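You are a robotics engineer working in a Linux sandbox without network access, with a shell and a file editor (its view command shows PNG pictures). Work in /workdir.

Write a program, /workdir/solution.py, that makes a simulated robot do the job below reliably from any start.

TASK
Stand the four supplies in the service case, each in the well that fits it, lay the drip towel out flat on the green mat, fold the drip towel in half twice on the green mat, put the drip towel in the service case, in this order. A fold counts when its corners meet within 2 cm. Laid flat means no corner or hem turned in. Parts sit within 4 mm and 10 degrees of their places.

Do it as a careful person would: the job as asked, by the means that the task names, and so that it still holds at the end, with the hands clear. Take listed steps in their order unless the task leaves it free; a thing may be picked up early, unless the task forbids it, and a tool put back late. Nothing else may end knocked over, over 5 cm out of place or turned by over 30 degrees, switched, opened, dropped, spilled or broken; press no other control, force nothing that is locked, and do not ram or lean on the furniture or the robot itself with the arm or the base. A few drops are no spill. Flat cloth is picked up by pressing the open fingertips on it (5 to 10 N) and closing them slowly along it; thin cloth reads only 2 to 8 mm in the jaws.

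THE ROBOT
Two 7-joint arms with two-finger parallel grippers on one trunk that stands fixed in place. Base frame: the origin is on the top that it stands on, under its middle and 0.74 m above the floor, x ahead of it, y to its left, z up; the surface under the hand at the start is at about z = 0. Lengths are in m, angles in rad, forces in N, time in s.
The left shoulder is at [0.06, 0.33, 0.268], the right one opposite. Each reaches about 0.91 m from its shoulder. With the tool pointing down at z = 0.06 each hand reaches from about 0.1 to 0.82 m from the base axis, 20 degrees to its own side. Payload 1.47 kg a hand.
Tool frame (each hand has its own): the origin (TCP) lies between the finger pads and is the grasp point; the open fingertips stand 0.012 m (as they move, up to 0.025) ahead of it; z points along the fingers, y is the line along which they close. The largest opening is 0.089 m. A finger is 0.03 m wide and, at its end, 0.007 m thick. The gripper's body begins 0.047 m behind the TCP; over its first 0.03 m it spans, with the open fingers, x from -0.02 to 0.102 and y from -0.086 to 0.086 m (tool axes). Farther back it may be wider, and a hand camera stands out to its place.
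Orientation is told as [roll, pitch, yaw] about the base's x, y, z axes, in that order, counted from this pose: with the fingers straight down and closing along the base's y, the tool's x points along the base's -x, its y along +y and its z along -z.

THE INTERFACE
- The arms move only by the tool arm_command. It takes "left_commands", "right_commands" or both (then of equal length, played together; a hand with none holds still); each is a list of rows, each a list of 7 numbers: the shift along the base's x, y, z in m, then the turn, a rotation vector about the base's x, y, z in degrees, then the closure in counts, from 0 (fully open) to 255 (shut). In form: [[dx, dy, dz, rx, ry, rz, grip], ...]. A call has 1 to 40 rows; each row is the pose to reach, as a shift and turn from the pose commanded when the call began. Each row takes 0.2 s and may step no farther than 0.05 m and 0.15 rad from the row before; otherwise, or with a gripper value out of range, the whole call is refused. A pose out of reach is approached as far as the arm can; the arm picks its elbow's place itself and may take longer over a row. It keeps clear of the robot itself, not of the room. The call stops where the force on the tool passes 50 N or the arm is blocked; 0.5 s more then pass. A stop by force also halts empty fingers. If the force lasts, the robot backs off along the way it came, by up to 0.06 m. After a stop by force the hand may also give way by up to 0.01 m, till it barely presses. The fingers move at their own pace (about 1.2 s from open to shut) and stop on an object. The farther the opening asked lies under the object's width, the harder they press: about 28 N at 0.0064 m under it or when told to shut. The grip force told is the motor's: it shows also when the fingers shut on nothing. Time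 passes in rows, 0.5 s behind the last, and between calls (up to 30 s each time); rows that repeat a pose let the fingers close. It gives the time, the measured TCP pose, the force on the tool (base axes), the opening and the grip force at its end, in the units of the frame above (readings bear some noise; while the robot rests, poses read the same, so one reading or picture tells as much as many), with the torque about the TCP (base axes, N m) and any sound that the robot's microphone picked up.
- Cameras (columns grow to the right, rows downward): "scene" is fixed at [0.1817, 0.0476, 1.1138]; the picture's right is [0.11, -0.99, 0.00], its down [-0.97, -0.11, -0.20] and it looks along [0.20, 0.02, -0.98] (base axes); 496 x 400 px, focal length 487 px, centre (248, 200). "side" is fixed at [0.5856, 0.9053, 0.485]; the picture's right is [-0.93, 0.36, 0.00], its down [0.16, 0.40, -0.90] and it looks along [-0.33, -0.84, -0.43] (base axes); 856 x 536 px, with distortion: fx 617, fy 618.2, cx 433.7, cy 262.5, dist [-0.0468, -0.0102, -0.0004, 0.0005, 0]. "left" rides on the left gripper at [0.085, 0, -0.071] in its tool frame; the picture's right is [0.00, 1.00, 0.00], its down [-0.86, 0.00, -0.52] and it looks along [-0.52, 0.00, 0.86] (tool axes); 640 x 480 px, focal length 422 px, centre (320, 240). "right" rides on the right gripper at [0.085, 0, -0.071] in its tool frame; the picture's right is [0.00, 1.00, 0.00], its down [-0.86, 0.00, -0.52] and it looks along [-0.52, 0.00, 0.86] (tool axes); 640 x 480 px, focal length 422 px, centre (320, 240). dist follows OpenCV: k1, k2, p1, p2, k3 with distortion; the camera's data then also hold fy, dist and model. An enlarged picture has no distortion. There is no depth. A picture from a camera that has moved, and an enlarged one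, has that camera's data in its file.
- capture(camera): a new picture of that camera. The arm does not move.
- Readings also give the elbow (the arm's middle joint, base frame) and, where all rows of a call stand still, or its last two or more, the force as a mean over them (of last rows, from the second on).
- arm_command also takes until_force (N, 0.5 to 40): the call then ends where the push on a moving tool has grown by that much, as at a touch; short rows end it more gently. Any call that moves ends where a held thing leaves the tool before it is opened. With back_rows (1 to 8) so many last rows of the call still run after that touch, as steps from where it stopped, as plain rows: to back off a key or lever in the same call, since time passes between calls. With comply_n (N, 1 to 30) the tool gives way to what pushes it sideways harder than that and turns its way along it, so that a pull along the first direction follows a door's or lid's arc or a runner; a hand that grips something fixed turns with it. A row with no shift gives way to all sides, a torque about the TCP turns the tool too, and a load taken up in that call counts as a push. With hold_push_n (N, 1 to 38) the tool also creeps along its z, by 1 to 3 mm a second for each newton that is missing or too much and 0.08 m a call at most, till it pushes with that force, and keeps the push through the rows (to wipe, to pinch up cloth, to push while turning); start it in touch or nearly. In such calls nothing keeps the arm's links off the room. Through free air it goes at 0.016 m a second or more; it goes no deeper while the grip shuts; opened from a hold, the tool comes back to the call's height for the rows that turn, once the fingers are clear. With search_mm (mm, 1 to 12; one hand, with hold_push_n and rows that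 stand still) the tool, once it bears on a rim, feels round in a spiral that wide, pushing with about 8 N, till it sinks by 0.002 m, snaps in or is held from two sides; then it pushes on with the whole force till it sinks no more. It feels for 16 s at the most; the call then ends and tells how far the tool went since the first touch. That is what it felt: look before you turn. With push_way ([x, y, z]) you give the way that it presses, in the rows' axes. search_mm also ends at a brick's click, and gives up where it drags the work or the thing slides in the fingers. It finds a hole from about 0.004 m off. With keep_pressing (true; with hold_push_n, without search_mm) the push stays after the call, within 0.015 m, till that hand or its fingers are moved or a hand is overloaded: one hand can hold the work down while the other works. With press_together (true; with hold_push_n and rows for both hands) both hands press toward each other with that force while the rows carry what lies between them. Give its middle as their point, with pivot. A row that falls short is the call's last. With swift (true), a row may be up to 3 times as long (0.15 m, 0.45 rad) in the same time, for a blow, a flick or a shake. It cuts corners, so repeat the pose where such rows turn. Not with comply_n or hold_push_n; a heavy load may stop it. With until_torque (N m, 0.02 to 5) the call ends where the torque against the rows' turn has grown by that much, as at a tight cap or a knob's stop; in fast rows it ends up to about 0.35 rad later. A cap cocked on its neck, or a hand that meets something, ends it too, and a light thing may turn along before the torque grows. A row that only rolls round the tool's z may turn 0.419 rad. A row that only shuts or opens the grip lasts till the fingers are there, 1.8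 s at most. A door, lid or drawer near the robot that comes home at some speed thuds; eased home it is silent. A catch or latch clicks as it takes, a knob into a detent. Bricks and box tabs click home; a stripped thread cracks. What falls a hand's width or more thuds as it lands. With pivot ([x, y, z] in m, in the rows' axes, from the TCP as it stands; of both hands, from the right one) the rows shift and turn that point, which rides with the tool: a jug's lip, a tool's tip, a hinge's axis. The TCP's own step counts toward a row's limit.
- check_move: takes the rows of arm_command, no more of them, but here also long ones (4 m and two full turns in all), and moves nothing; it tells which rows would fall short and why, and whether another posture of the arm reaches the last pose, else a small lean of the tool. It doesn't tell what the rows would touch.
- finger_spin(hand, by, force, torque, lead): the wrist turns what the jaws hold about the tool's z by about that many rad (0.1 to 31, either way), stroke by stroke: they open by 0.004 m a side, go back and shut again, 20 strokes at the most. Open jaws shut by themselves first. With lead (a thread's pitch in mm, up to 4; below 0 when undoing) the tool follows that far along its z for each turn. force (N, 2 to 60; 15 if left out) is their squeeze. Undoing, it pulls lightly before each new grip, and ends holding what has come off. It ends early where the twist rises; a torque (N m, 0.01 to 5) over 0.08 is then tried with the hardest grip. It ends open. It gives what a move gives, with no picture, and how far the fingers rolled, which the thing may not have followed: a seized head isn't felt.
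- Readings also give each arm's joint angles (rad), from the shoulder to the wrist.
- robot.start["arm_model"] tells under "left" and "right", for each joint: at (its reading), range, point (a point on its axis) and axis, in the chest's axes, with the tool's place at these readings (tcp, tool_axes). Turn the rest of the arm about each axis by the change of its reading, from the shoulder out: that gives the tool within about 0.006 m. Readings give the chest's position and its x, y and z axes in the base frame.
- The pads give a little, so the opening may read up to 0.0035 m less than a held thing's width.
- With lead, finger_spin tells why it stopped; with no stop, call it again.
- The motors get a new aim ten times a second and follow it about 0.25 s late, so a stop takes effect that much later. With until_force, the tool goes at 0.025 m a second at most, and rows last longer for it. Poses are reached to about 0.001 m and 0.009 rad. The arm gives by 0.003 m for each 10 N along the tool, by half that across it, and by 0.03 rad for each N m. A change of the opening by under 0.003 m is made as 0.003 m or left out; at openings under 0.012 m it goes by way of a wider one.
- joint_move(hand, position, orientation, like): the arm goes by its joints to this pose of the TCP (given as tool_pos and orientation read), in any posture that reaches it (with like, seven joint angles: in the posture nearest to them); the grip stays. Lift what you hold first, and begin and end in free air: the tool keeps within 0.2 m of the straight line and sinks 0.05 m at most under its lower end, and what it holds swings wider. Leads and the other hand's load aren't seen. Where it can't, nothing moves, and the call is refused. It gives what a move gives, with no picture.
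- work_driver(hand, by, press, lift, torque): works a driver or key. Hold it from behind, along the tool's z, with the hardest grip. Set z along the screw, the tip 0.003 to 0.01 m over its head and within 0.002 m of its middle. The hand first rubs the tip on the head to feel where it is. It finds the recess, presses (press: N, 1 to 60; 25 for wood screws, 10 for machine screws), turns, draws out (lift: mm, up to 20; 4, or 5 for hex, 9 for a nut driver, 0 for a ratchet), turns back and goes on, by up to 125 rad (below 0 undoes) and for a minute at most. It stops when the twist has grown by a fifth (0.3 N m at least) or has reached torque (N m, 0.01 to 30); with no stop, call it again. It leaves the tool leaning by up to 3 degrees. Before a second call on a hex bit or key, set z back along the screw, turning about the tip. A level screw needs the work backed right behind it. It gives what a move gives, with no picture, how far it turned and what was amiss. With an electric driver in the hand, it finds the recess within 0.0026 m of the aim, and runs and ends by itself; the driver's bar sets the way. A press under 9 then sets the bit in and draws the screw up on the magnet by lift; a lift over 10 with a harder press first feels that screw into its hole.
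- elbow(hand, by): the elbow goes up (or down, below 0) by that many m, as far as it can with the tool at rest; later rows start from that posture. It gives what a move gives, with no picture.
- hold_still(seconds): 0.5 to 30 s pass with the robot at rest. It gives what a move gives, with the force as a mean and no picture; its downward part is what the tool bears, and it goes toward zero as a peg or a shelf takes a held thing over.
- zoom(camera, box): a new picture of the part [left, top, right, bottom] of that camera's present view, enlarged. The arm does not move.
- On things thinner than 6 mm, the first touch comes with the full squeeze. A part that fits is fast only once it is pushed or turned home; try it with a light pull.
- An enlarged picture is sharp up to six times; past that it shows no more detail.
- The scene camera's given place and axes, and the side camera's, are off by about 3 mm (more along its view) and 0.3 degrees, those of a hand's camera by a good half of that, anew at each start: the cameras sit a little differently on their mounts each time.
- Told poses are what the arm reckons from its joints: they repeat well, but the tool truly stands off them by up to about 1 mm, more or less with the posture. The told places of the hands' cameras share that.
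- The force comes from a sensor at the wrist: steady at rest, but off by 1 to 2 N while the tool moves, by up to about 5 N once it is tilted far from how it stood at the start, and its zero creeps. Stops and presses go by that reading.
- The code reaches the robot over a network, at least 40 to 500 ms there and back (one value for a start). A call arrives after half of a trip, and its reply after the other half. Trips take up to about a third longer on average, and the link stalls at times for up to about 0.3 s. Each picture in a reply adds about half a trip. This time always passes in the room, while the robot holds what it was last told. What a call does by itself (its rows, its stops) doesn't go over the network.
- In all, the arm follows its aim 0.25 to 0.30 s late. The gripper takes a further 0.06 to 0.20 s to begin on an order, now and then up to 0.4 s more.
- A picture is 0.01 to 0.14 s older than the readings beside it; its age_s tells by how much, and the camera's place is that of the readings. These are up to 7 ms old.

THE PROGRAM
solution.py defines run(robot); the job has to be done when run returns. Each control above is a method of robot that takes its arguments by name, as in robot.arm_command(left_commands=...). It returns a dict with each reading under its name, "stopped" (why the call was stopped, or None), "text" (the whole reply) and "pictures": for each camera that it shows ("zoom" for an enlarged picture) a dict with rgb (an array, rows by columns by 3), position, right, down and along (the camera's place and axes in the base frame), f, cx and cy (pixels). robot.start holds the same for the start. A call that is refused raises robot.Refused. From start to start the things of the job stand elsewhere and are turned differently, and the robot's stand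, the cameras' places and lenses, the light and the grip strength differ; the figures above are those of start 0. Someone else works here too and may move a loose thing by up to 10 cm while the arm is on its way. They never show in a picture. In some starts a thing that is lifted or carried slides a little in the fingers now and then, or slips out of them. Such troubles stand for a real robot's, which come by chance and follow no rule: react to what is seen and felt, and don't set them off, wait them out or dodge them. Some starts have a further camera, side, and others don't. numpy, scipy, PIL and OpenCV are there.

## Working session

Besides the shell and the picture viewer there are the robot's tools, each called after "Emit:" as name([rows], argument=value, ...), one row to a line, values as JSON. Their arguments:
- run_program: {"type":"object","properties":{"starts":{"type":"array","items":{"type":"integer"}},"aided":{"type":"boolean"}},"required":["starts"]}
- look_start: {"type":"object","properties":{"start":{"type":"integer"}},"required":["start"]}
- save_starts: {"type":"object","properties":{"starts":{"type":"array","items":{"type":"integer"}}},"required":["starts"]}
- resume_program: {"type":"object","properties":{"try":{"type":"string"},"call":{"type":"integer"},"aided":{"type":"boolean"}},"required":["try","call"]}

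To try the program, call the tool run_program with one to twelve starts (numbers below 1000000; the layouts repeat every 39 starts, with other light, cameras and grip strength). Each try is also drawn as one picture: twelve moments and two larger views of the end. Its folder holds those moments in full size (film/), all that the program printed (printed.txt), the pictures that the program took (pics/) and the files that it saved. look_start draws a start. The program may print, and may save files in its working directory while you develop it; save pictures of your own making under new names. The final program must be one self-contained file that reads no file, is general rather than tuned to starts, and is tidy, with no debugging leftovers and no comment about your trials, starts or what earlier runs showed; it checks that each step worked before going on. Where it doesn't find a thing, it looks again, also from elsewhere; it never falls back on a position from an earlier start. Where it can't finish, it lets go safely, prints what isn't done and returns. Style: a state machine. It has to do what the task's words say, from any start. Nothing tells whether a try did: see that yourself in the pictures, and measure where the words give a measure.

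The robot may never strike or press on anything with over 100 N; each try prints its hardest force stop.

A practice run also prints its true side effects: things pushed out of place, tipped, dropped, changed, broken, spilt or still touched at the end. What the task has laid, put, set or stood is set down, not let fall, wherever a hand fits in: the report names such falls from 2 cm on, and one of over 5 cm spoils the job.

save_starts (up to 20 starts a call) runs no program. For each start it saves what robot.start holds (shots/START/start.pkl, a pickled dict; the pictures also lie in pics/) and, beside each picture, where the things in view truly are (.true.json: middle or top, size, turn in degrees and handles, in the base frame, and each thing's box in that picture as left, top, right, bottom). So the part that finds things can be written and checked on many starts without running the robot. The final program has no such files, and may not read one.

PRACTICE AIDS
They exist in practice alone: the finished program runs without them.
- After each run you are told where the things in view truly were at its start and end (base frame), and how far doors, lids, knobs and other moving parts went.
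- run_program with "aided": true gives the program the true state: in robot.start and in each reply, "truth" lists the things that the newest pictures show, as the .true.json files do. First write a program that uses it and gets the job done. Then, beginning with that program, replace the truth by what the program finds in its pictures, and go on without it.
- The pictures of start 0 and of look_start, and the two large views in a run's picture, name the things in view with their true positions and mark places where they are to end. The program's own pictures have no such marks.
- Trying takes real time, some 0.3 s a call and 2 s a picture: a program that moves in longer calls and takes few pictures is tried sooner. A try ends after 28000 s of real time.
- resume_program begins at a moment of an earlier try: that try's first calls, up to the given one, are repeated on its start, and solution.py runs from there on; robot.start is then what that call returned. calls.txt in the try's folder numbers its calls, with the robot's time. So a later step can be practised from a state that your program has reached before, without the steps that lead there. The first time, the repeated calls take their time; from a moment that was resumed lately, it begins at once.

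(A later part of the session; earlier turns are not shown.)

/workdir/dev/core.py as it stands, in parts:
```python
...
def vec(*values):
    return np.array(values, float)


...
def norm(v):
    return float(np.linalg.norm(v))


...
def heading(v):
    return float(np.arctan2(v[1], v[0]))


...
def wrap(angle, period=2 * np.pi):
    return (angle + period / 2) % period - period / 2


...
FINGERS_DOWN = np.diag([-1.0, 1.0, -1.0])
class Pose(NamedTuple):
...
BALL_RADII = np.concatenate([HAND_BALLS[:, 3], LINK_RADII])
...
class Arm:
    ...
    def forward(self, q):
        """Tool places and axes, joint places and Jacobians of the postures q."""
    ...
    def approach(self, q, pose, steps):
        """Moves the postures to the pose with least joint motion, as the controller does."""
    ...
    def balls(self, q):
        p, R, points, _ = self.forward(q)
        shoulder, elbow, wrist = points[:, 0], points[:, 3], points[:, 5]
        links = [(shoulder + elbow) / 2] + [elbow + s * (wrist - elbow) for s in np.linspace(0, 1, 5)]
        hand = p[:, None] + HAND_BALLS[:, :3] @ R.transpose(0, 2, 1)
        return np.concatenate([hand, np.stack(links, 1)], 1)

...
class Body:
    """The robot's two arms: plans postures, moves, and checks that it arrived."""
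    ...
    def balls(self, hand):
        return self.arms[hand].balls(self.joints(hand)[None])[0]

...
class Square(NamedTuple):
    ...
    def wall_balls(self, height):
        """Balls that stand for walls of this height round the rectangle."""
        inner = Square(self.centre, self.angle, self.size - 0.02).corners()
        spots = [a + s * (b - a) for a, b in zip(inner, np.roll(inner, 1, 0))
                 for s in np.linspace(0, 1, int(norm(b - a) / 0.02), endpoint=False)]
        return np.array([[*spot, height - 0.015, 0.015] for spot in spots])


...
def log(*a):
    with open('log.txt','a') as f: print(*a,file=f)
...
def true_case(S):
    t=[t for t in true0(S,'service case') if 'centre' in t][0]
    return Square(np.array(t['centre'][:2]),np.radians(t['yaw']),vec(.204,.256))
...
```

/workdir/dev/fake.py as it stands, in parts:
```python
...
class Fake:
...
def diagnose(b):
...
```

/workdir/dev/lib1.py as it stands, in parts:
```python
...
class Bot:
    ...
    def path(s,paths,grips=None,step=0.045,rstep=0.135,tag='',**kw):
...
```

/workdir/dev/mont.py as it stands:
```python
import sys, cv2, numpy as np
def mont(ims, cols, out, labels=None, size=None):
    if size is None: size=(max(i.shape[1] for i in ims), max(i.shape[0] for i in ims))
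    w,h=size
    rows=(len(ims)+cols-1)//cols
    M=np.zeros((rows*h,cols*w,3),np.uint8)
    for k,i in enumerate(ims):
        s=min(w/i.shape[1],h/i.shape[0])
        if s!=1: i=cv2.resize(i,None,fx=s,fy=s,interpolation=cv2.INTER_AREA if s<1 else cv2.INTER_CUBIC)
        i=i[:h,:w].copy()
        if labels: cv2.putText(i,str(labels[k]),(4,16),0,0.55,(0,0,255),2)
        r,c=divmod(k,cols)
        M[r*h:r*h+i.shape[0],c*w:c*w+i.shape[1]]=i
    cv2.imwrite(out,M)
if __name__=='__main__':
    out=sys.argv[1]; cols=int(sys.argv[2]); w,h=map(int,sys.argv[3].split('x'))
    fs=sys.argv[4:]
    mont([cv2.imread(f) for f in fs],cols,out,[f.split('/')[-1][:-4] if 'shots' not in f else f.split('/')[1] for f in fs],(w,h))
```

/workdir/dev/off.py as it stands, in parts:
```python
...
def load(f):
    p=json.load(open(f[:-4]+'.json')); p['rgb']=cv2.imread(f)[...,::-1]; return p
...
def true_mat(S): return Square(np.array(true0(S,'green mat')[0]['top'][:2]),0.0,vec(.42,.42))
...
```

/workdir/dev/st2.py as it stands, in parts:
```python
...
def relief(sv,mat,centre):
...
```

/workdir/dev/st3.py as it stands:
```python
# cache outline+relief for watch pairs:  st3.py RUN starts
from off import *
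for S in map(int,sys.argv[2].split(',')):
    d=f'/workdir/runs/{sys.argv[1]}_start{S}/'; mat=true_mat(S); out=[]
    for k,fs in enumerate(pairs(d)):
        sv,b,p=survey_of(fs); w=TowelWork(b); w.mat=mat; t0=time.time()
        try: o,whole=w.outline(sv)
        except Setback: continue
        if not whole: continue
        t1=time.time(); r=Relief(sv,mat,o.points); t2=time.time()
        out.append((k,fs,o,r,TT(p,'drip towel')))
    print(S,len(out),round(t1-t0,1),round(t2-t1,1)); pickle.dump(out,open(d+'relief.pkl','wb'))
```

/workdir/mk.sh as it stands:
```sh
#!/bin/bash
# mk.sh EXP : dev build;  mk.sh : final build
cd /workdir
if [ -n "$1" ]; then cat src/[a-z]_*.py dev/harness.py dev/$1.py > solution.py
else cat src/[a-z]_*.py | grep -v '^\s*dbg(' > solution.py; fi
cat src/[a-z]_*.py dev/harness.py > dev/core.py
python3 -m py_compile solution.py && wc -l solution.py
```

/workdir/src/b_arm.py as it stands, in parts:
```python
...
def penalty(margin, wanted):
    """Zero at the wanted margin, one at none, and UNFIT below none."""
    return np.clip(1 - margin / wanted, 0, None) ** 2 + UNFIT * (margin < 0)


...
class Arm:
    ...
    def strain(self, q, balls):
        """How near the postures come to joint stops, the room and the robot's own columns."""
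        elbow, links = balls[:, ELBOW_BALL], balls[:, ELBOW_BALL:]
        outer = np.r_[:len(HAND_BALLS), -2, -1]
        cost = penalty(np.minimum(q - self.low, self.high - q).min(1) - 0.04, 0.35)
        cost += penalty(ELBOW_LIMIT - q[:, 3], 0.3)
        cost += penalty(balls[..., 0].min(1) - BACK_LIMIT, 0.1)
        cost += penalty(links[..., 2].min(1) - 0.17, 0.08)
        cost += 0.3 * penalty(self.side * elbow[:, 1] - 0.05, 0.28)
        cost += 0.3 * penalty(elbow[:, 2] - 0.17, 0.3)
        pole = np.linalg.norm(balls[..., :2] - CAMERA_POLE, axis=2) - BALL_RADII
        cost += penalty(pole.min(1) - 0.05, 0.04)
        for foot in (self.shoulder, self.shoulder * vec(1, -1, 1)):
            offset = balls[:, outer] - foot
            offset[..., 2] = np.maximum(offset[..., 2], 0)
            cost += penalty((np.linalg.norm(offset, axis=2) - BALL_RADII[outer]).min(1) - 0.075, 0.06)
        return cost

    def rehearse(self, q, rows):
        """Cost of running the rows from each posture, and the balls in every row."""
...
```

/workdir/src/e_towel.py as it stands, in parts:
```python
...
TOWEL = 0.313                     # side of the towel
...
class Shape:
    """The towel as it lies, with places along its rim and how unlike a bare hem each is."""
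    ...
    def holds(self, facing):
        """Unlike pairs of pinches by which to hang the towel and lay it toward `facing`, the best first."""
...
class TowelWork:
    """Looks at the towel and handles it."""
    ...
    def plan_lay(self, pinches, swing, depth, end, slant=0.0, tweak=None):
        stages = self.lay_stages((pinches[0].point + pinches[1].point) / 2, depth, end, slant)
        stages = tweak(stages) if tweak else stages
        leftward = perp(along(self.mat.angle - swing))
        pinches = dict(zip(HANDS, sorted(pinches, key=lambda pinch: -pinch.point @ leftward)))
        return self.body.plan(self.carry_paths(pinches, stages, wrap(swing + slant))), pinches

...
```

View /workdir/dev/m0.png

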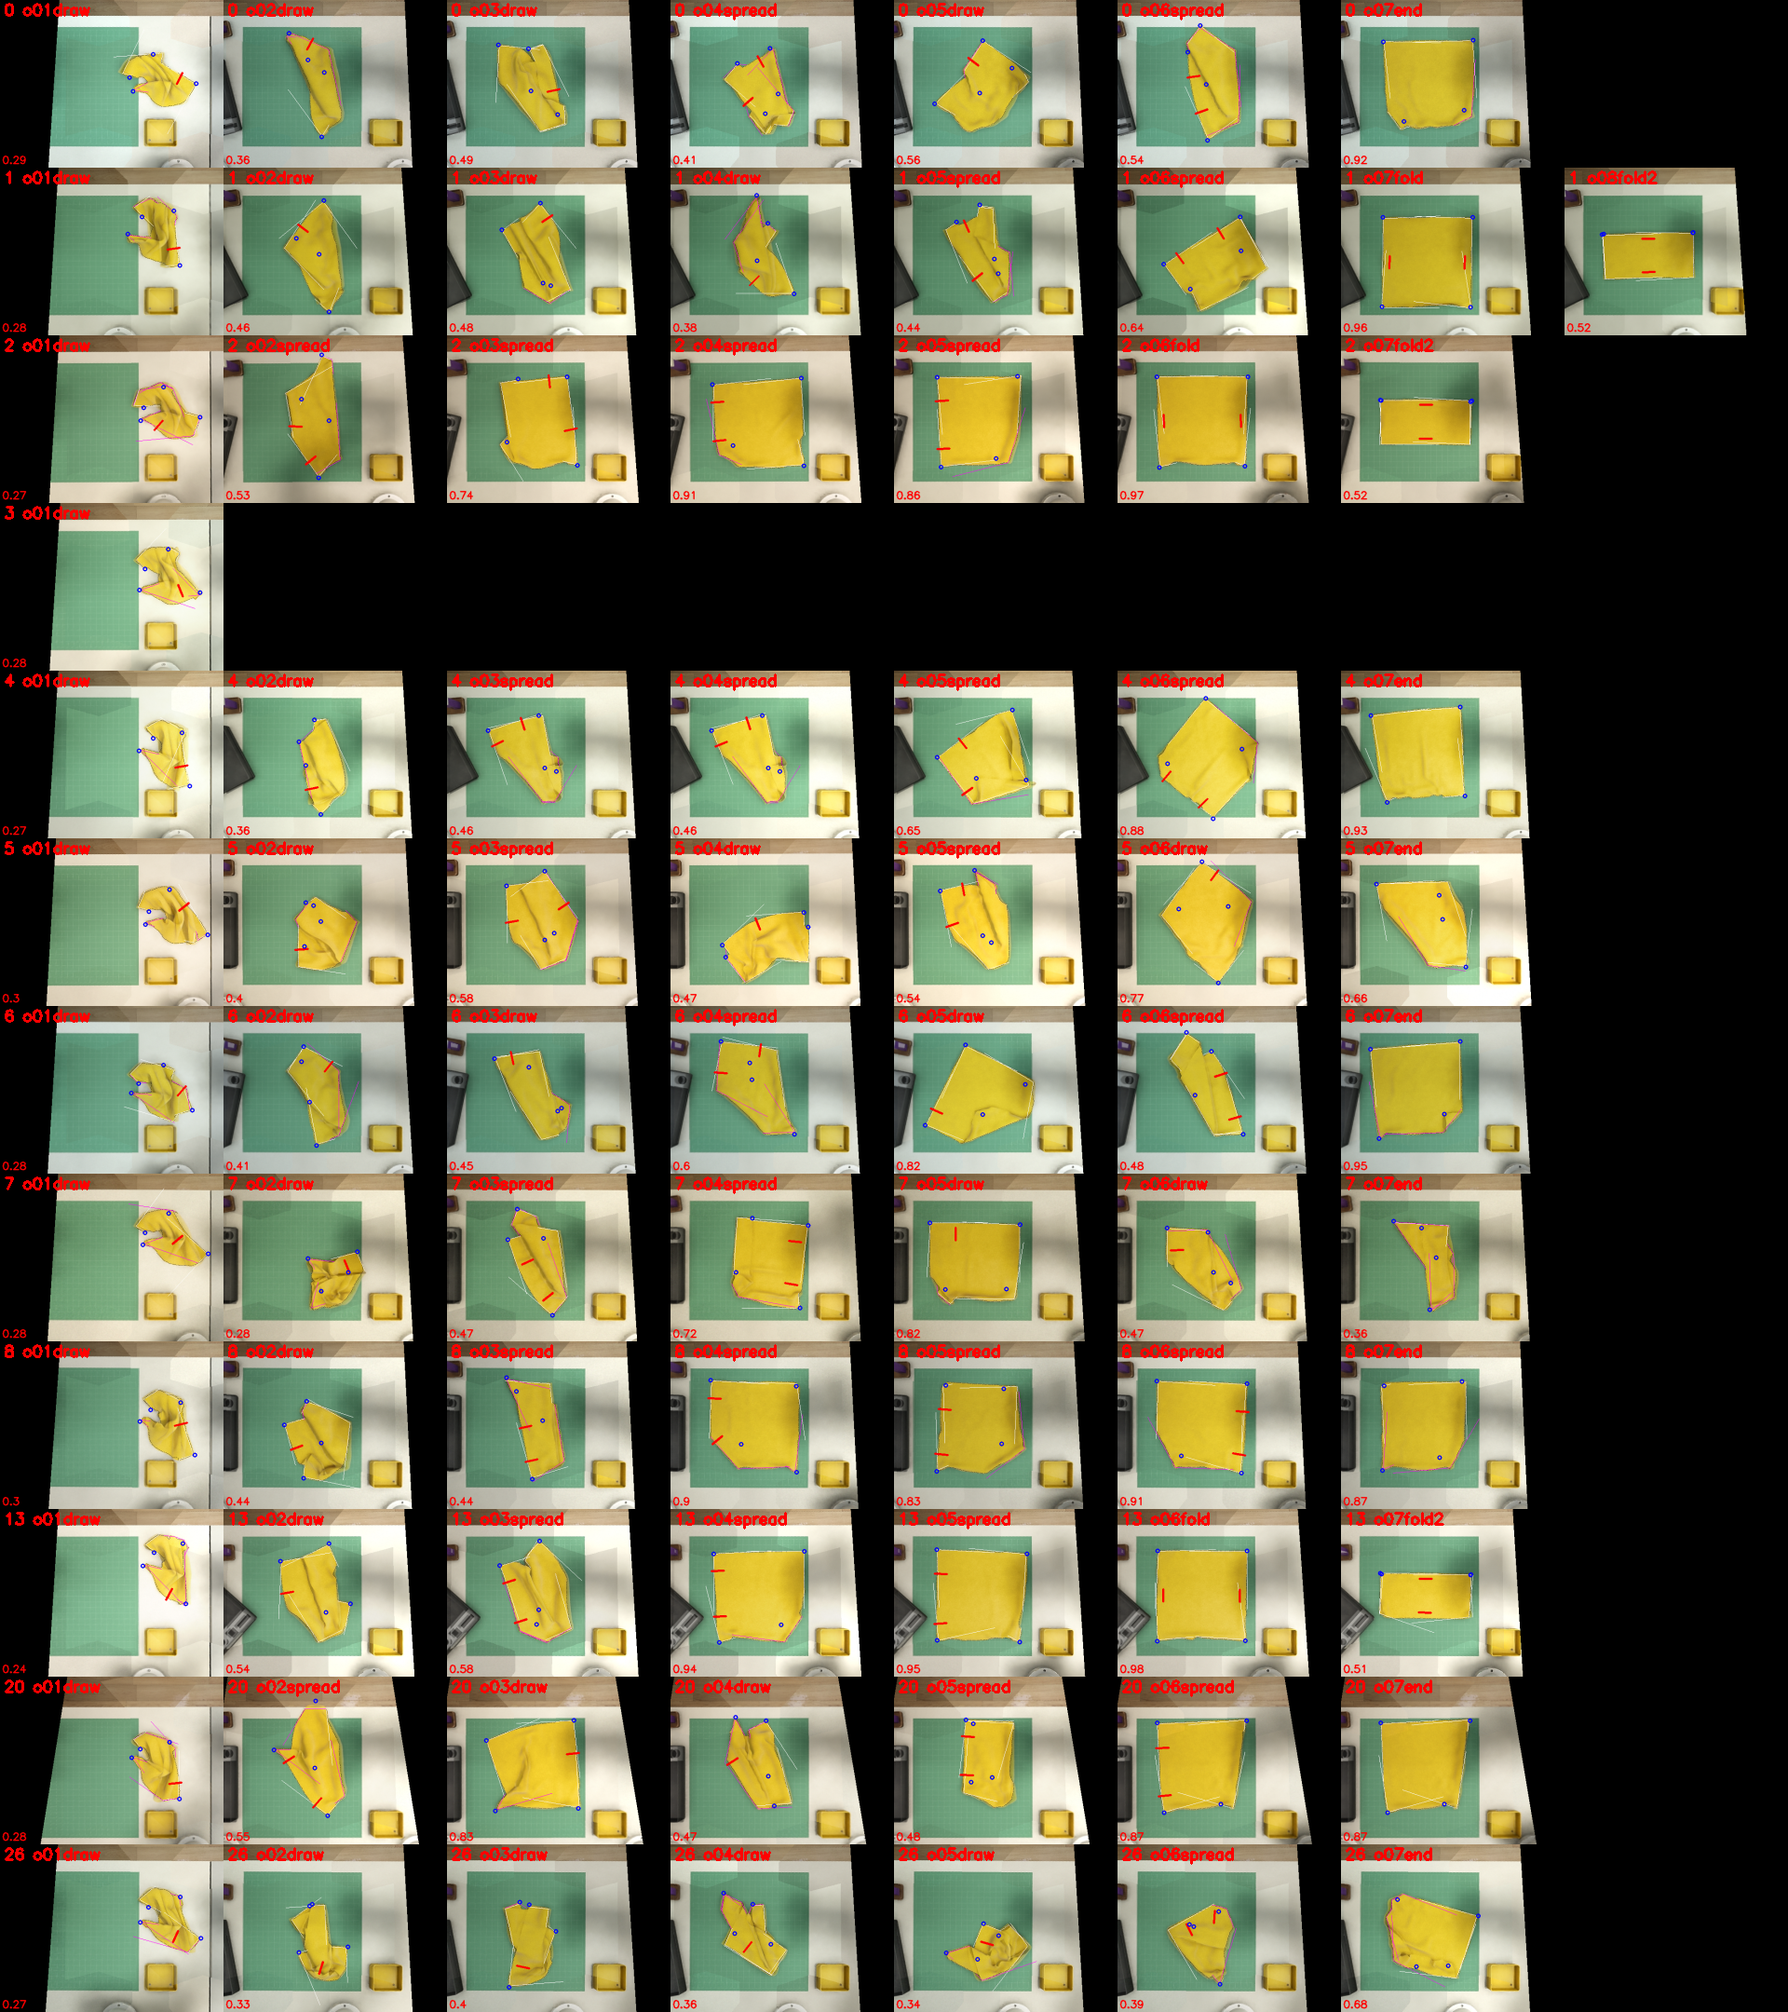

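```bash
cd /workdir; for S in 1 13 2; do echo == $S; grep -E "^(flat|middle|act fold|fold|pinched|ridge|hung|letgo|enter)" runs/024_start$S/log.txt | tail -22 | cut -c1-200; done; tail -12 runs/024_start2/log.txt | cut -c1-300; grep -B3 -A3 REFUSED runs/024_start{3,4}/log.txt | cut -c1-420; grep -B4 "did not arrive" runs/024_start20/log.txt | cut -c1-500
python3 - <<'EOF'
import cv2,glob,sys
sys.path.insert(0,'dev')
from mont import mont
ims=[];L=[]
for S in (1,13):
    fs=sorted(glob.glob(f'runs/024_start{S}/x*_fold_?.png'))
    for f in fs[:4]:
        im=cv2.imread(f); ims.append(im[70:370,140:500]); L.append(f[9:])
mont(ims,4,'dev/m0.png',L,(480,400))
EOF
```

```text
== 1
middle 0.3142 -0.67
middle 0.3125 -0.5
act fold [[0.344, -0.081], [0.344, -0.343]]
enter 1.33 [('left', 1), ('right', 1)]
pinched ['left', 'right']
hung [0.0028, 0.0028]
letgo [0.0028, 0.0028]
enter 0.38 [('right', 1)]
enter 0.17 [('left', 1)]
fold1 0.52 top 0.014 z [1, 3, 2, 1] d [6, 312, 3, 316, 318, 310] [[441, -43], [442, -49], [449, -361], [447, -359]]
middle 0.3133 0.92
middle 0.3168 -0.03
act fold2 [[0.309, -0.206], [0.426, -0.204]]
enter 1.6 [('left', 1), ('right', 1)]
pinched ['left']
ridge ['right']
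pinched ['right']
hung [0.004, 0.004]
letgo [0.0044, 0.004]
enter 0.33 [('right', 1)]
enter 0.2 [('left', 1)]
fold2 0.25 top 0.023 z [2, 4, 1, 1] d [3, 20, 21, 2, 23, 1] [[466, -275], [464, -273], [449, -260], [465, -273]]
== 13
middle 0.3135 0.12
middle 0.3131 -0.39
act fold [[0.373, 0.028], [0.371, -0.24]]
enter 0.6 [('left', 1), ('right', 1)]
pinched ['left', 'right']
hung [0.0028, 0.0028]
letgo [0.0028, 0.0028]
enter 0.84 [('right', 1)]
enter 0.16 [('left', 1)]
fold1 0.51 top 0.019 z [4, 3, 1, 2] d [312, 6, 315, 3, 317, 310] [[446, -266], [447, 46], [450, 51], [444, -264]]
middle 0.3139 0.88
middle 0.3163 0.02
act fold2 [[0.43, -0.108], [0.313, -0.105]]
enter 0.93 [('right', 1), ('left', 1)]
pinched ['right']
ridge ['left']
pinched ['left']
hung [0.0048, 0.0037]
letgo [0.0048, 0.0039]
enter 0.3 [('left', 1)]
enter 0.79 [('right', 1)]
fold2 0.25 top 0.034 z [10, 1, 2, 6] d [20, 22, 1, 4, 4, 22] [[478, -5], [459, -10], [481, -7], [481, -8]]
== 2
hung [0.0024, 0.0024]
letgo [0.0024, 0.0024]
enter 0.16 [('left', 2)]
enter 0.64 [('right', 1)]
flat mids [[0.371, 0.097], [0.215, -0.0565], [0.3735, -0.211], [0.5295, -0.0575]]
middle 0.315 -0.25
middle 0.3114 -0.92
act fold [[0.375, 0.076], [0.376, -0.191]]
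enter 0.47 [('left', 1), ('right', 1)]
pinched ['left', 'right']
hung [0.0024, 0.0029]
letgo [0.0024, 0.0029]
enter 0.39 [('right', 1)]
enter 0.17 [('left', 1)]
fold1 0.52 top 0.009 z [1, 1, 2, 3] d [315, 4, 317, 2, 319, 313] [[448, 101], [443, -214], [445, -218], [447, 99]]
middle 0.3135 -0.22
middle 0.3165 -0.0
act fold2 [[0.431, -0.058], [0.314, -0.057]]
enter 0.74 [('right', 1), ('left', 1)]
pinched ['right']
ridge ['left']
pinched ['left']
             ~~~~~~^^^^^^^^^^^^^
  File "solution.py", line 1278, in finish
    w.fold_again(o); o=w.find_towel(w.mat.centre); corners('fold2')
    ~~~~~~~~~~~~^^^
  File "solution.py", line 1139, in fold_again
    self.check_hold(HANDS)
    ~~~~~~~~~~~~~~~^^^^^^^
  File "solution.py", line 1053, in check_hold
    raise Setback("the towel is not in the fingers")
<run_path>.Setback: the towel is not in the fingers

END
runs/024_start3/log.txt-enter 0.32 [('left', 1)]
runs/024_start3/log.txt-  #39 [102.9/248] joint  dq=0.05 | l [0.393 0.118 0.39 ] [0.09 0.83 1.64] F=[ 0.4  0.2 -0.5] w=0.0888 g=0.1 q=[-1.7  0.9  2.3  2.3  0.   1.  -0.9]  
runs/024_start3/log.txt-enter 1.76 [('right', 1)]
runs/024_start3/log.txt:  #40 joint_move REFUSED it found no way there; nothing moved
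runs/024_start3/log.txt-SETBACK the right arm cannot go there
runs/024_start3/log.txt-  #41 [105.1/250] arm_c1  | l [0.393 0.119 0.39 ] [0.09 0.83 1.64] F=[ 0.5  0.  -0.6] w=0.0296 g=0.0 q=[-1.7  0.9  2.3  2.3  0.   1.  -0.9] | r [ 0.242 -0.134  0.129] [0.14 0.06 2.  ] F=[ 0.1 -0.2 -0.1] w=0.03 g=0.1 q=[-0.1 -0.7  0.9  2.7  0.5  1.1  1.5]  
runs/024_start3/log.txt-  #42 [106.0/251] arm_c1  | l [0.393 0.119 0.39 ] [0.09 0.83 1.64] F=[ 0.5  0.  -0.6] w=0.0296 g=0.1 q=[-1.7  0.9  2.3  2.3  0.   1.  -0.9] | r [ 0.242 -0.134  0.14 ] [0.13 0.06 2.  ] F=[ 0.  -0.4 -0.2] w=0.03 g=0.1 q=[-0.  -0.7  0.8  2.7  0.5  1.2  1.5]  
--
runs/024_start4/log.txt-act spread [[0.419, 0.113], [0.489, 0.025]]
runs/024_start4/log.txt-enter 1.28 [('right', 1), ('left', 1)]
runs/024_start4/log.txt-  #58 [155.7/377] joint  dq=0.01 | r [0.49  0.021 0.13 ] [-0.   -0.24  1.89] F=[0.2 0.3 0.3] w=0.0889 g=0.0 q=[ 0.9  0.4 -0.3  1.9  0.5  0.9  1.6]  
runs/024_start4/log.txt:  #59 joint_move REFUSED it found no way there; nothing moved
runs/024_start4/log.txt-SETBACK the left arm cannot go there
runs/024_start4/log.txt-  #60 [158.0/380] arm_c1  | l [0.394 0.17  0.39 ] [0.08 0.83 1.64] F=[ 0.6 -0.8 -0.7] w=0.0299 g=0.1 q=[ 1.4 -1.1 -0.9  2.3 -0.1  1.1 -0.9] | r [0.49  0.021 0.13 ] [-0.   -0.24  1.89] F=[0.2 0.2 0.3] w=0.0296 g=0.0 q=[ 0.9  0.4 -0.3  1.9  0.5  0.9  1.6]  
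runs/024_start4/log.txt-  #61 [159.1/382] arm_c1  | l [0.394 0.17  0.39 ] [0.08 0.83 1.64] F=[ 0.7 -0.9 -0.8] w=0.0299 g=0.0 q=[ 1.4 -1.1 -0.9  2.3 -0.1  1.1 -0.9] | r [0.49  0.021 0.14 ] [-0.   -0.24  1.89] F=[0.5 0.4 0.6] w=0.0296 g=0.1 q=[ 0.9  0.3 -0.3  1.9  0.4  0.9  1.6]  
  #104 [282.3/794] joint  dq=0.01 | r [0.257 0.174 0.13 ] [-0.  -0.1  0.1] F=[ 0.  -0.3  0. ] w=0.0888 g=0.1 q=[ 0.9  1.   0.7  1.1  2.4 -1.3  1.5]  
  #105 [283.9/797] arm_c4  | l [0.426 0.183 0.081] [-0.    0.11  0.04] F=[-0.1  0.4 -0.3] w=0.0437 g=0.0 q=[-1.1  1.1  1.6  2.3 -1.1  1.3 -1.9] | r [0.257 0.174 0.098] [ 0.  -0.1  0.1] F=[ 0.1 -0.3 -0.2] w=0.0439 g=0.0 q=[ 0.9  1.   0.7  1.1  2.4 -1.2  1.5]  ['right hand out of reach, approached as far as the arm can: row 2 (row 2: the arm would meet the other arm; short by 0.017 m and 0.0 rad)']
  #106 [286.6/800] arm_c6 {'hold_push_n': 7.0} | l [0.426 0.183 0.063] [0.   0.1  0.05] F=[ 0.1  0.  -0.2] w=0.0 g=17.8 q=[-1.1  1.1  1.5  2.3 -1.1  1.3 -1.9] | r [0.261 0.177 0.088] [ 0.02 -0.1   0.09] F=[ 0.1 -0.2 -0.3] w=0.0 g=21.0 q=[ 0.9  1.   0.7  1.1  2.4 -1.2  1.5]  ['the left upper arm leant on something, up to 42 N', 'hardest press of base, trunk or arm so far: 42 N']
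  #107 [287.6/802] arm_c1  | l [0.426 0.183 0.07 ] [0.   0.1  0.05] F=[ 0.1 -0.3  0.1] w=0.0 g=17.6 q=[-1.1  1.1  1.6  2.3 -1.1  1.3 -1.9] | r [0.263 0.179 0.088] [ 0.02 -0.11  0.08] F=[ 0.5 -0.3 -0.5] w=0.0 g=21.8 q=[ 0.9  1.   0.7  1.1  2.4 -1.2  1.6] STOP stopped in row 1 (left hand): the arm was blocked (upper arm on the other arm); the commanded pose is now the measured o ['the left upper arm leant on something, up to 52 N', 'hardest press of base, trunk or arm so far: 50 N', 'stops so far:
SETBACK the right hand did not arrive
```

View /workdir/dev/m0.png

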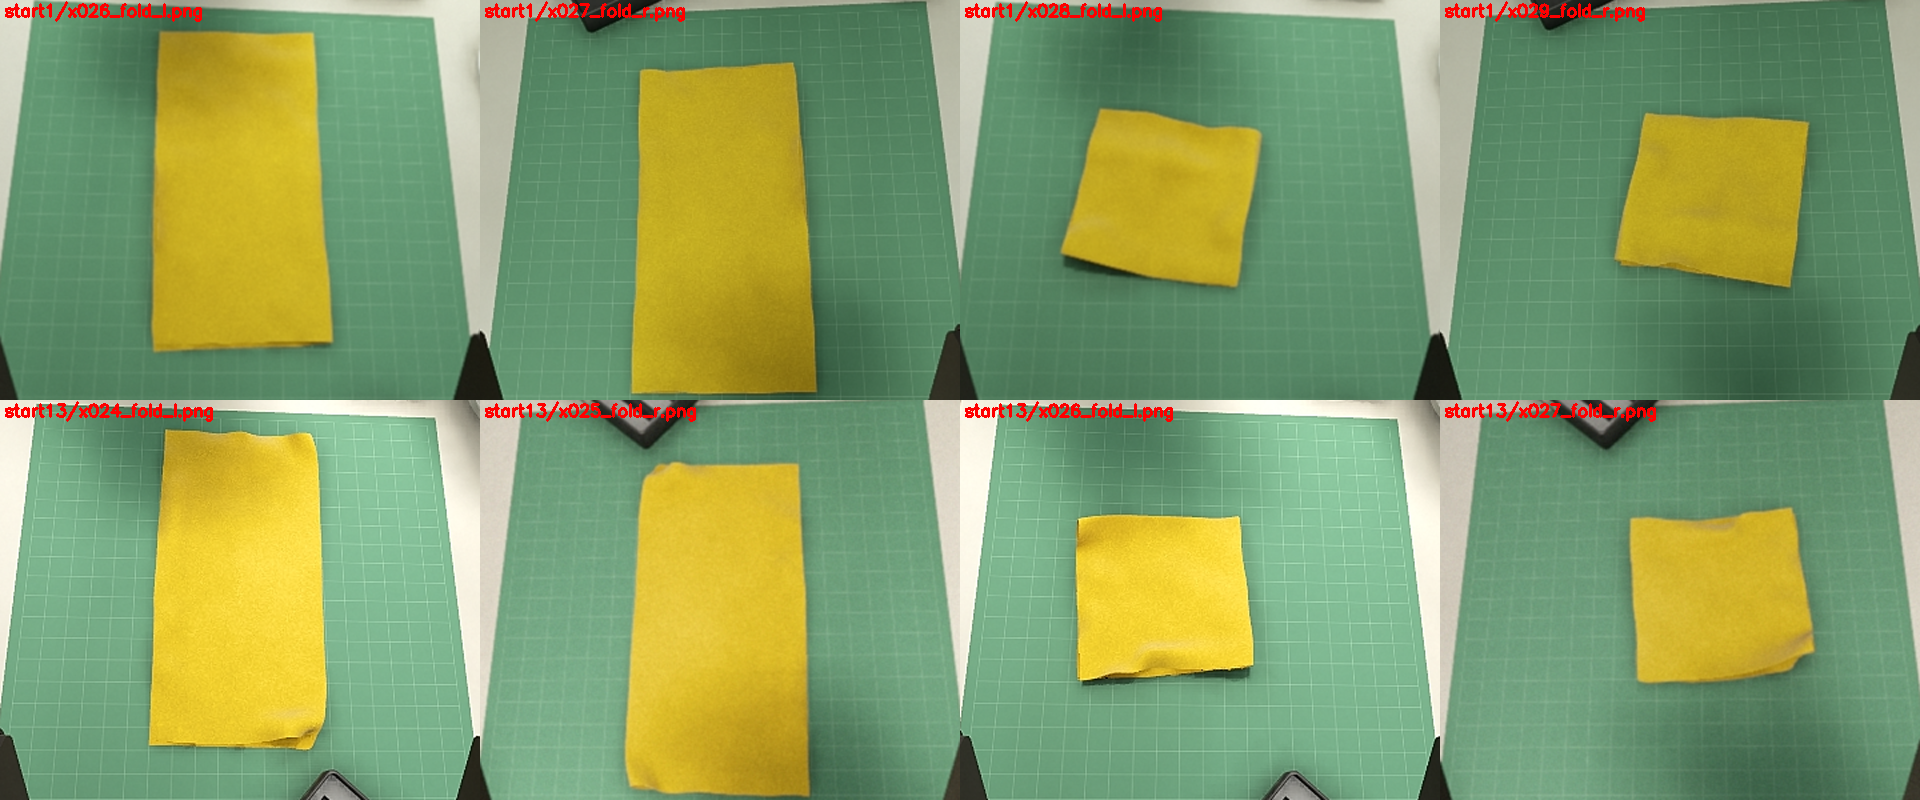

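```bash
cd /workdir/dev; cat > t6.py <<'EOF'
from fake import *
R=Fake(20); b=Body(R)
import re
L=open('/workdir/runs/024_start20/log.txt').read().split('\n')
print([l[:600] for l in L if '#103 ' in l or '#105 ' in l][0])
ql=np.array([-1.1,1.1,1.6,2.3,-1.1,1.3,-1.9]); qr=np.array([0.9,1.,0.7,1.1,2.4,-1.2,1.5])
def fit(h,q,p,o):
    P=Pose(np.array(p),Rotation.from_euler('xyz',o).as_matrix()@FINGERS_DOWN); return b.arms[h].approach(q[None],P,5)[0]
ql=fit('left',ql,[0.426,0.183,0.081],[0,0.11,0.04]); qr=fit('right',qr,[0.257,0.174,0.098],[0,-0.1,0.1])
A=b.arms['left'].balls(ql)[0]; B=b.arms['right'].balls(qr)[0]
print(b.arms['left'].forward(ql)[2][0]); print(b.arms['right'].forward(qr)[2][0])
D=np.linalg.norm(A[:,None]-B[None],axis=-1)-BALL_RADII[:,None]-BALL_RADII; 
for k in np.argsort(D.ravel())[:5]: i,j=np.unravel_index(k,D.shape); print(i,j,D[i,j].round(3),A[i],B[j])
print(R.start['arm_model']['left']['point'],R.start['arm_model']['left']['range'])
EOF
python3 t6.py; ls ../runs/024_start20/film; python3 st3.py 024 2,8,20,6 & python3 st3.py 024 0,1,4,5,13; wait
```

```text
  #103 [280.7/792] joint  dq=0.02 | r [0.16  0.168 0.291] [ 0.34  0.16 -0.06] F=[ 0.2  0.1 -0.3] w=0.0888 g=0.0 q=[ 0.5  0.7  1.4  1.4  2.5 -1.2  1.9]  
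[[0.06  0.33  0.268]
 [0.06  0.33  0.268]
 [0.182 0.562 0.399]
 [0.228 0.537 0.401]
 [0.422 0.253 0.329]
 [0.422 0.253 0.329]
 [0.442 0.184 0.23 ]]
[[ 0.06  -0.33   0.268]
 [ 0.06  -0.33   0.268]
 [ 0.207 -0.136  0.431]
 [ 0.193 -0.098  0.398]
 [ 0.228  0.248  0.344]
 [ 0.228  0.248  0.344]
 [ 0.242  0.173  0.247]]
7 4 0.028 [0.35  0.18  0.168] [0.246 0.173 0.207]
14 15 0.035 [0.374 0.324 0.347] [0.228 0.248 0.344]
7 9 0.036 [0.35  0.18  0.168] [0.297 0.178 0.253]
8 9 0.041 [0.384 0.181 0.201] [0.297 0.178 0.253]
7 3 0.042 [0.35  0.18  0.168] [0.255 0.129 0.163]
[[0.06, 0.33, 0.0], [0.06, 0.33, 0.0], [0.0416, 0.2865, 0.2892], [0.0911, 0.3033, 0.2949], [0.4194, 0.4239, 0.2637], [0.4194, 0.4239, 0.2637], [0.4899, 0.4521, 0.1666]] [[-3.05433, 3.05433], [-2.02458, 2.05949], [-3.05433, 3.05433], [-0.05236, 3.15905], [-3.05433, 3.05433], [-1.65806, 3.10669], [-3.05433, 3.05433]]
00_0s.png
01_18s.png
02_39s.png
03_50s.png
04_74s.png
05_95s.png
06_122s.png
07_163s.png
08_196s.png
09_220s.png
10_267s.png
11_300s.png
2 7 0.6 0.6
8 7 0.6 0.7
20 7 0.5 0.5
6 7 0.5 0.8
0 7 0.4 0.5
1 9 0.6 0.5
4 7 0.6 0.9
5 7 0.5 0.6
13 8 0.4 0.3
```

View /workdir/runs/024_start20/film.png

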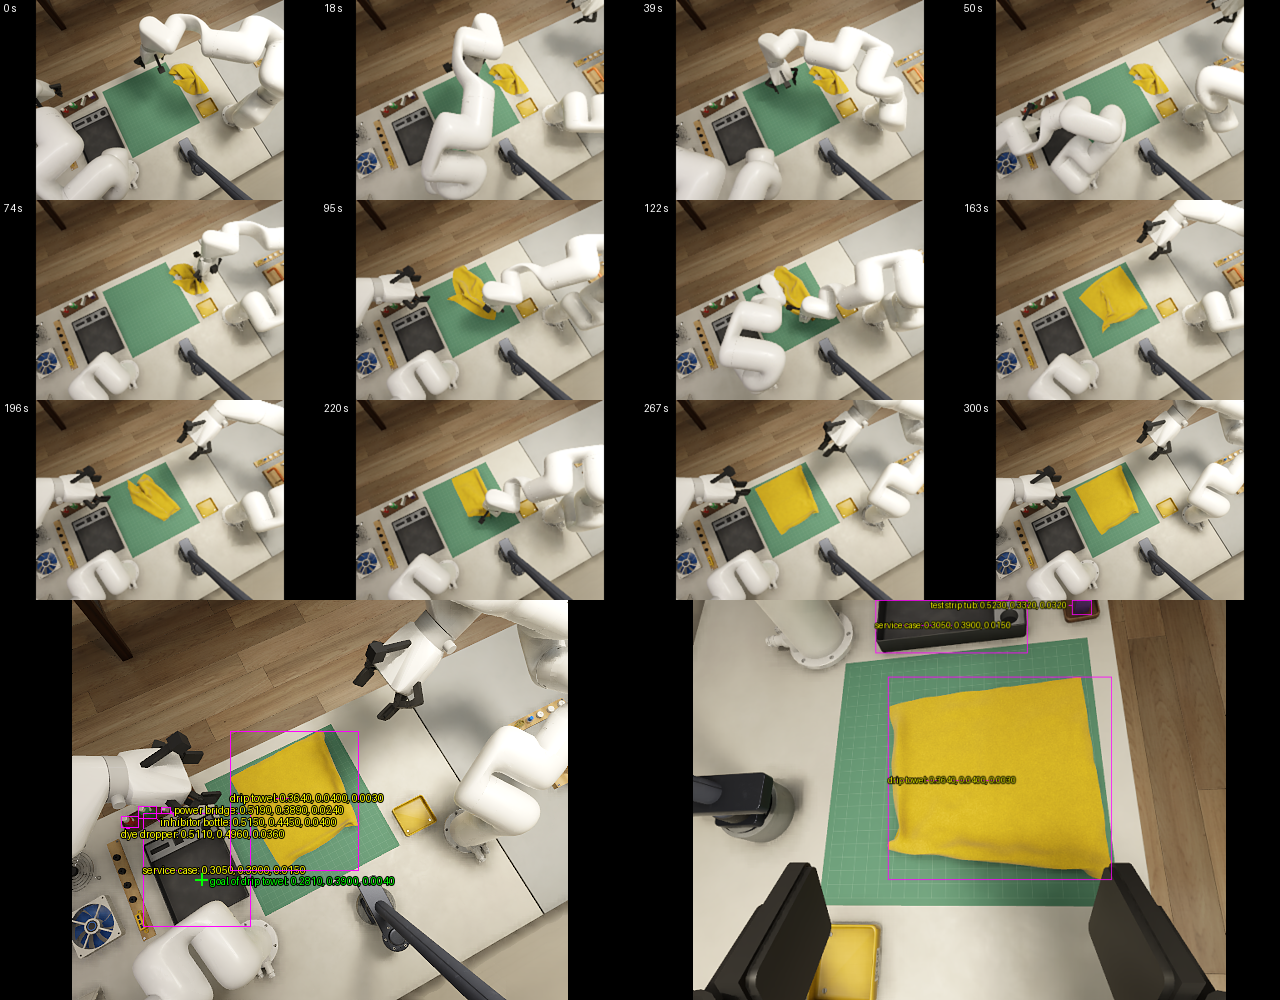

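```bash
cd /workdir; python3 - <<'EOF'
s=open('src/b_arm.py').read()
s=s.replace('''            cost += penalty((np.linalg.norm(offset, axis=2) - BALL_RADII[outer]).min(1) - 0.075, 0.06)
        return cost
''','''            cost += penalty((np.linalg.norm(offset, axis=2) - BALL_RADII[outer]).min(1) - 0.075, 0.06)
        housing = np.linalg.norm(balls - self.shoulder * vec(1, -1, 1.1), axis=2) - BALL_RADII
        return cost + penalty(housing.min(1) - 0.145, 0.04)
''')
open('src/b_arm.py','w').write(s)
EOF
./mk.sh exp16; cd dev; cat > t7.py <<'EOF'
from fake import *
core.dbg=lambda t,*a:None
for arg in sys.argv[1:]:
    run,S,K=arg.split('/'); S=int(S)
    k,fs,o,r,tw=[x for x in pickle.load(open(f'/workdir/runs/{run}_start{S}/relief.pkl','rb')) if x[0]==int(K)][0]
    R=Fake(S,load(fs[1])['read']); b=Body(R); w=TowelWork(b); w.mat=true_mat(S); b.obstacles['case']=true_case(S).wall_balls(0.03); diagnose(b)
    sh=Shape(o,r); print('=====',arg,tw['lies_open'])
    hold=next(sh.holds(0)); swing=wrap(-heading(hold.inward)); print(hold.cost,[p.point for p in hold.pinches],np.degrees(swing))
    print(w.plan_lay(hold.pinches,swing,TOWEL,(0.035-TOWEL/2,-0.02))[0].cost)
EOF
python3 t7.py 024/2/2 024/2/4 024/8/4 024/8/5 024/13/3 024/20/2 024/6/4 024/0/5 2>&1 | cut -c1-200
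```

```text
1316 solution.py
===== 024/2/2 0.74
0.16528310038484695 [array([ 0.286, -0.198]), array([ 0.474, -0.175])] -97.00371749600802
     left 1 row 13/30 at [0.548 0.006 0.358] {'q7': 1002.1} crowd 0
     left 3 row 13/30 at [0.548 0.006 0.358] {'q7': 1002.1} crowd 0
   found {'left': 12, 'right': 24}
   best gap (np.float64(-0.008651813944464307), np.int64(10), 2, 2) n ok 0
   balls (np.int64(7), np.int64(9)) 30
1000.0
===== 024/2/4 0.86
0.007524870536760006 [array([0.47 , 0.073]), array([0.279, 0.067])] 88.39124967524731
   found {'left': 24, 'right': 16}
   best gap (np.float64(-0.006177093943078374), np.int64(10), 3, 3) n ok 0
   balls (np.int64(9), np.int64(7)) 30
1000.0
===== 024/8/4 0.83
0.2734017652064158 [array([0.477, 0.113]), array([0.287, 0.124])] 93.48618379131217
   found {'left': 24, 'right': 16}
   best gap (np.float64(-0.02706608968384428), np.int64(5), 3, 3) n ok 0
   balls (np.int64(14), np.int64(6)) 30
1000.0
===== 024/8/5 0.91
0.38473282761553385 [array([ 0.294, -0.138]), array([ 0.468, -0.146])] -87.48376056010748
   found {'left': 14, 'right': 24}
   best gap (np.float64(-0.007136894344243937), np.int64(10), 0, 2) n ok 0
   balls (np.int64(7), np.int64(9)) 30
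1000.0
===== 024/13/3 0.94
0.15392783643585017 [array([0.457, 0.023]), array([0.275, 0.015])] 87.62401524928258
   found {'left': 24, 'right': 24}
   best gap (np.float64(-0.004493076599676148), np.int64(27), 2, 2) n ok 0
   balls (np.int64(6), np.int64(15)) 30
1000.0
===== 024/20/2 0.83
0.22650777527582344 [array([ 0.301, -0.112]), array([ 0.459, -0.098])] -95.12446374157308
   found {'left': 14, 'right': 24}
   best gap (np.float64(0.013552332206174841), np.int64(17), 3, 3) n ok 12
   balls (np.int64(4), np.int64(7)) 29
1000.0
===== 024/6/4 0.82
0.08001530438251872 [array([0.475, 0.058]), array([0.311, 0.138])] 116.0247343558567
   found {'left': 24, 'right': 14}
   best gap (np.float64(-0.028271317671624253), np.int64(32), 0, 0) n ok 0
   balls (np.int64(6), np.int64(15)) 35
1000.0
===== 024/0/5 0.54
1.07558083143465 [array([0.526, 0.027]), array([0.324, 0.006])] 84.96822316383178
1.8911908153810337
```

```bash
cd /workdir; for S in 2 1 13; do grep -A14 "^act fold2" runs/024_start$S/log.txt | grep -E "arm_c" | sed 's/q=\[[^]]*\]//g' | cut -c1-260; echo; done; grep -E "^towel" runs/024_start{0,4,8,20,6}/log.txt | awk '$2>0.85' | cut -c1-200
```

```text
  #123 [313.4/890] arm_c4  | r [ 0.308 -0.057  0.034] [ 0.   -0.25 -0.  ] F=[0.1 0.2 0.1] w=0.0343 g=0.0   
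  #124 [316.0/904] arm_c6 {'hold_push_n': 7.0} | r [ 0.311 -0.056  0.029] [ 0.01 -0.26 -0.  ] F=[0.1 1.2 6.8] w=0.0019 g=27.9   
  #125 [317.0/912] arm_c2  | r [ 0.308 -0.058  0.072] [-0.01 -0.24 -0.01] F=[-0.2  0.4  0.3] w=0.0019 g=27.9   
  #126 [318.4/919] arm_c4  | l [ 0.439 -0.058  0.037] [ 0.   -0.42  3.14] F=[-1.2  0.5  0.5] w=0.0499 g=0.1   
  #127 [319.8/925] arm_c1  | l [ 0.44  -0.058  0.038] [ 0.   -0.42  3.14] F=[-0.7  0.5  0.7] w=0.0 g=23.4   

  #131 [362.4/1021] arm_c4  | l [ 0.304 -0.206  0.035] [ 0.    0.25 -3.12] F=[-0.1 -0.6 -0.1] w=0.034 g=0.1   
  #132 [369.1/1047] arm_c6 {'hold_push_n': 7.0} | l [ 0.308 -0.208  0.029] [ 0.01  0.25 -3.13] F=[-0.4 -0.9  6.4] w=0.004 g=7.8   
  #133 [370.3/1052] arm_c2  | l [ 0.303 -0.203  0.07 ] [-0.    0.25 -3.12] F=[ 0.2 -0.3 -0.3] w=0.004 g=7.5   
  #134 [371.8/1059] arm_c4  | r [ 0.433 -0.203  0.037] [ 0.   -0.42 -3.12] F=[-1.3 -0.2 -0.5] w=0.0504 g=0.1   
  #135 [374.3/1079] arm_c1  | r [ 0.434 -0.204  0.038] [ 0.   -0.42 -3.12] F=[-1.3 -0.4  0.1] w=0.0044 g=27.9   
  #136 [378.8/1117] arm_c19  | l [ 0.626 -0.124  0.202] [-0.6   0.24  1.5 ] F=[-0.3 -0.6 -0.2] w=0.004 g=7.4  | r [ 0.627 -0.248  0.202] [-0.62 -0.39  1.7 ] F=[3.1 2.  0.7] w=0.004 g=28.2   
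  #137 [382.5/1148] arm_c15  | l [ 0.349 -0.126  0.036] [-0.    0.25  1.57] F=[-0.8  0.3  5. ] w=0.0044 g=8.6  | r [ 0.356 -0.249  0.034] [ 0.39 -0.42  1.49] F=[ 0.2 -0.4  5.5] w=0.004 g=28.2   

  #121 [311.1/891] arm_c4  | r [ 0.307 -0.105  0.035] [ 0.   -0.25 -0.01] F=[-0.5 -0.1 -0.4] w=0.034 g=0.1   
  #122 [314.4/915] arm_c6 {'hold_push_n': 7.0} | r [ 0.31  -0.104  0.029] [ 0.   -0.25 -0.01] F=[-0.3 -0.3  8.4] w=0.0039 g=27.9   
  #123 [315.5/927] arm_c2  | r [ 0.307 -0.106  0.072] [-0.   -0.25 -0.01] F=[-0.3  0.3 -0.6] w=0.0039 g=28.1   
  #124 [316.9/944] arm_c4  | l [ 0.439 -0.109  0.038] [ 0.   -0.42  3.12] F=[0.4 0.1 0.6] w=0.0504 g=0.0   
  #125 [318.9/968] arm_c1  | l [ 0.439 -0.107  0.037] [ 0.   -0.42  3.12] F=[0.  0.3 0.7] w=0.0053 g=20.3   
  #126 [323.4/1017] arm_c19  | l [ 0.629 -0.022  0.202] [ 0.61 -0.39 -1.69] F=[-0.2 -0.2  0.7] w=0.0048 g=18.7  | r [ 0.628 -0.146  0.202] [-0.61 -0.23  1.65] F=[-0.2 -0.4 -0.7] w=0.0037 g=27.5   
  #127 [327.1/1055] arm_c15  | l [ 0.351 -0.021  0.033] [-0.   -0.42 -1.57] F=[-0.1 -0.3  3.4] w=0.0048 g=18.2  | r [ 0.35  -0.147  0.033] [ 0.07 -0.25  1.56] F=[-0.8  0.   3.1] w=0.0039 g=27.6   

runs/024_start0/log.txt:towel6 0.92 top 0.021 z [7, 2, 3, 1] d [287, 214, 246, 314, 369, 373] [[528, 141], [250, 69], [290, -141], [534, -173]]
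runs/024_start4/log.txt:towel5 0.88 top 0.018 z [1, 2, 1, 1] d [217, 263, 249, 265, 421, 264] [[578, -18], [401, -144], [158, -44], [349, 115]]
runs/024_start4/log.txt:towel6 0.93 top 0.016 z [1, 1, 3, 1] d [314, 311, 273, 307, 431, 420] [[517, 185], [548, -127], [237, -143], [215, 129]]
runs/024_start8/log.txt:towel3 0.9 top 0.018 z [1, 1, 1, 11] d [247, 217, 299, 300, 439, 279] [[538, 150], [315, 43], [218, -151], [517, -149]]
runs/024_start8/log.txt:towel5 0.91 top 0.017 z [8, 1, 1, 1] d [312, 315, 275, 218, 437, 340] [[215, -143], [526, -162], [536, 153], [275, 67]]
runs/024_start8/log.txt:towel6 0.87 top 0.018 z [1, 1, 1, 11] d [204, 277, 271, 296, 416, 317] [[223, 145], [268, -54], [534, -132], [519, 139]]
runs/024_start20/log.txt:towel5 0.87 top 0.019 z [1, 1, 1, 1] d [315, 200, 304, 312, 360, 431] [[513, 201], [199, 177], [230, -21], [520, -111]]
runs/024_start20/log.txt:towel6 0.87 top 0.019 z [1, 1, 1, 1] d [315, 200, 304, 312, 360, 431] [[513, 201], [199, 177], [230, -21], [520, -111]]
runs/024_start6/log.txt:towel6 0.95 top 0.019 z [1, 4, 1, 4] d [259, 245, 313, 315, 442, 344] [[550, -128], [297, -73], [211, 156], [523, 186]]
```

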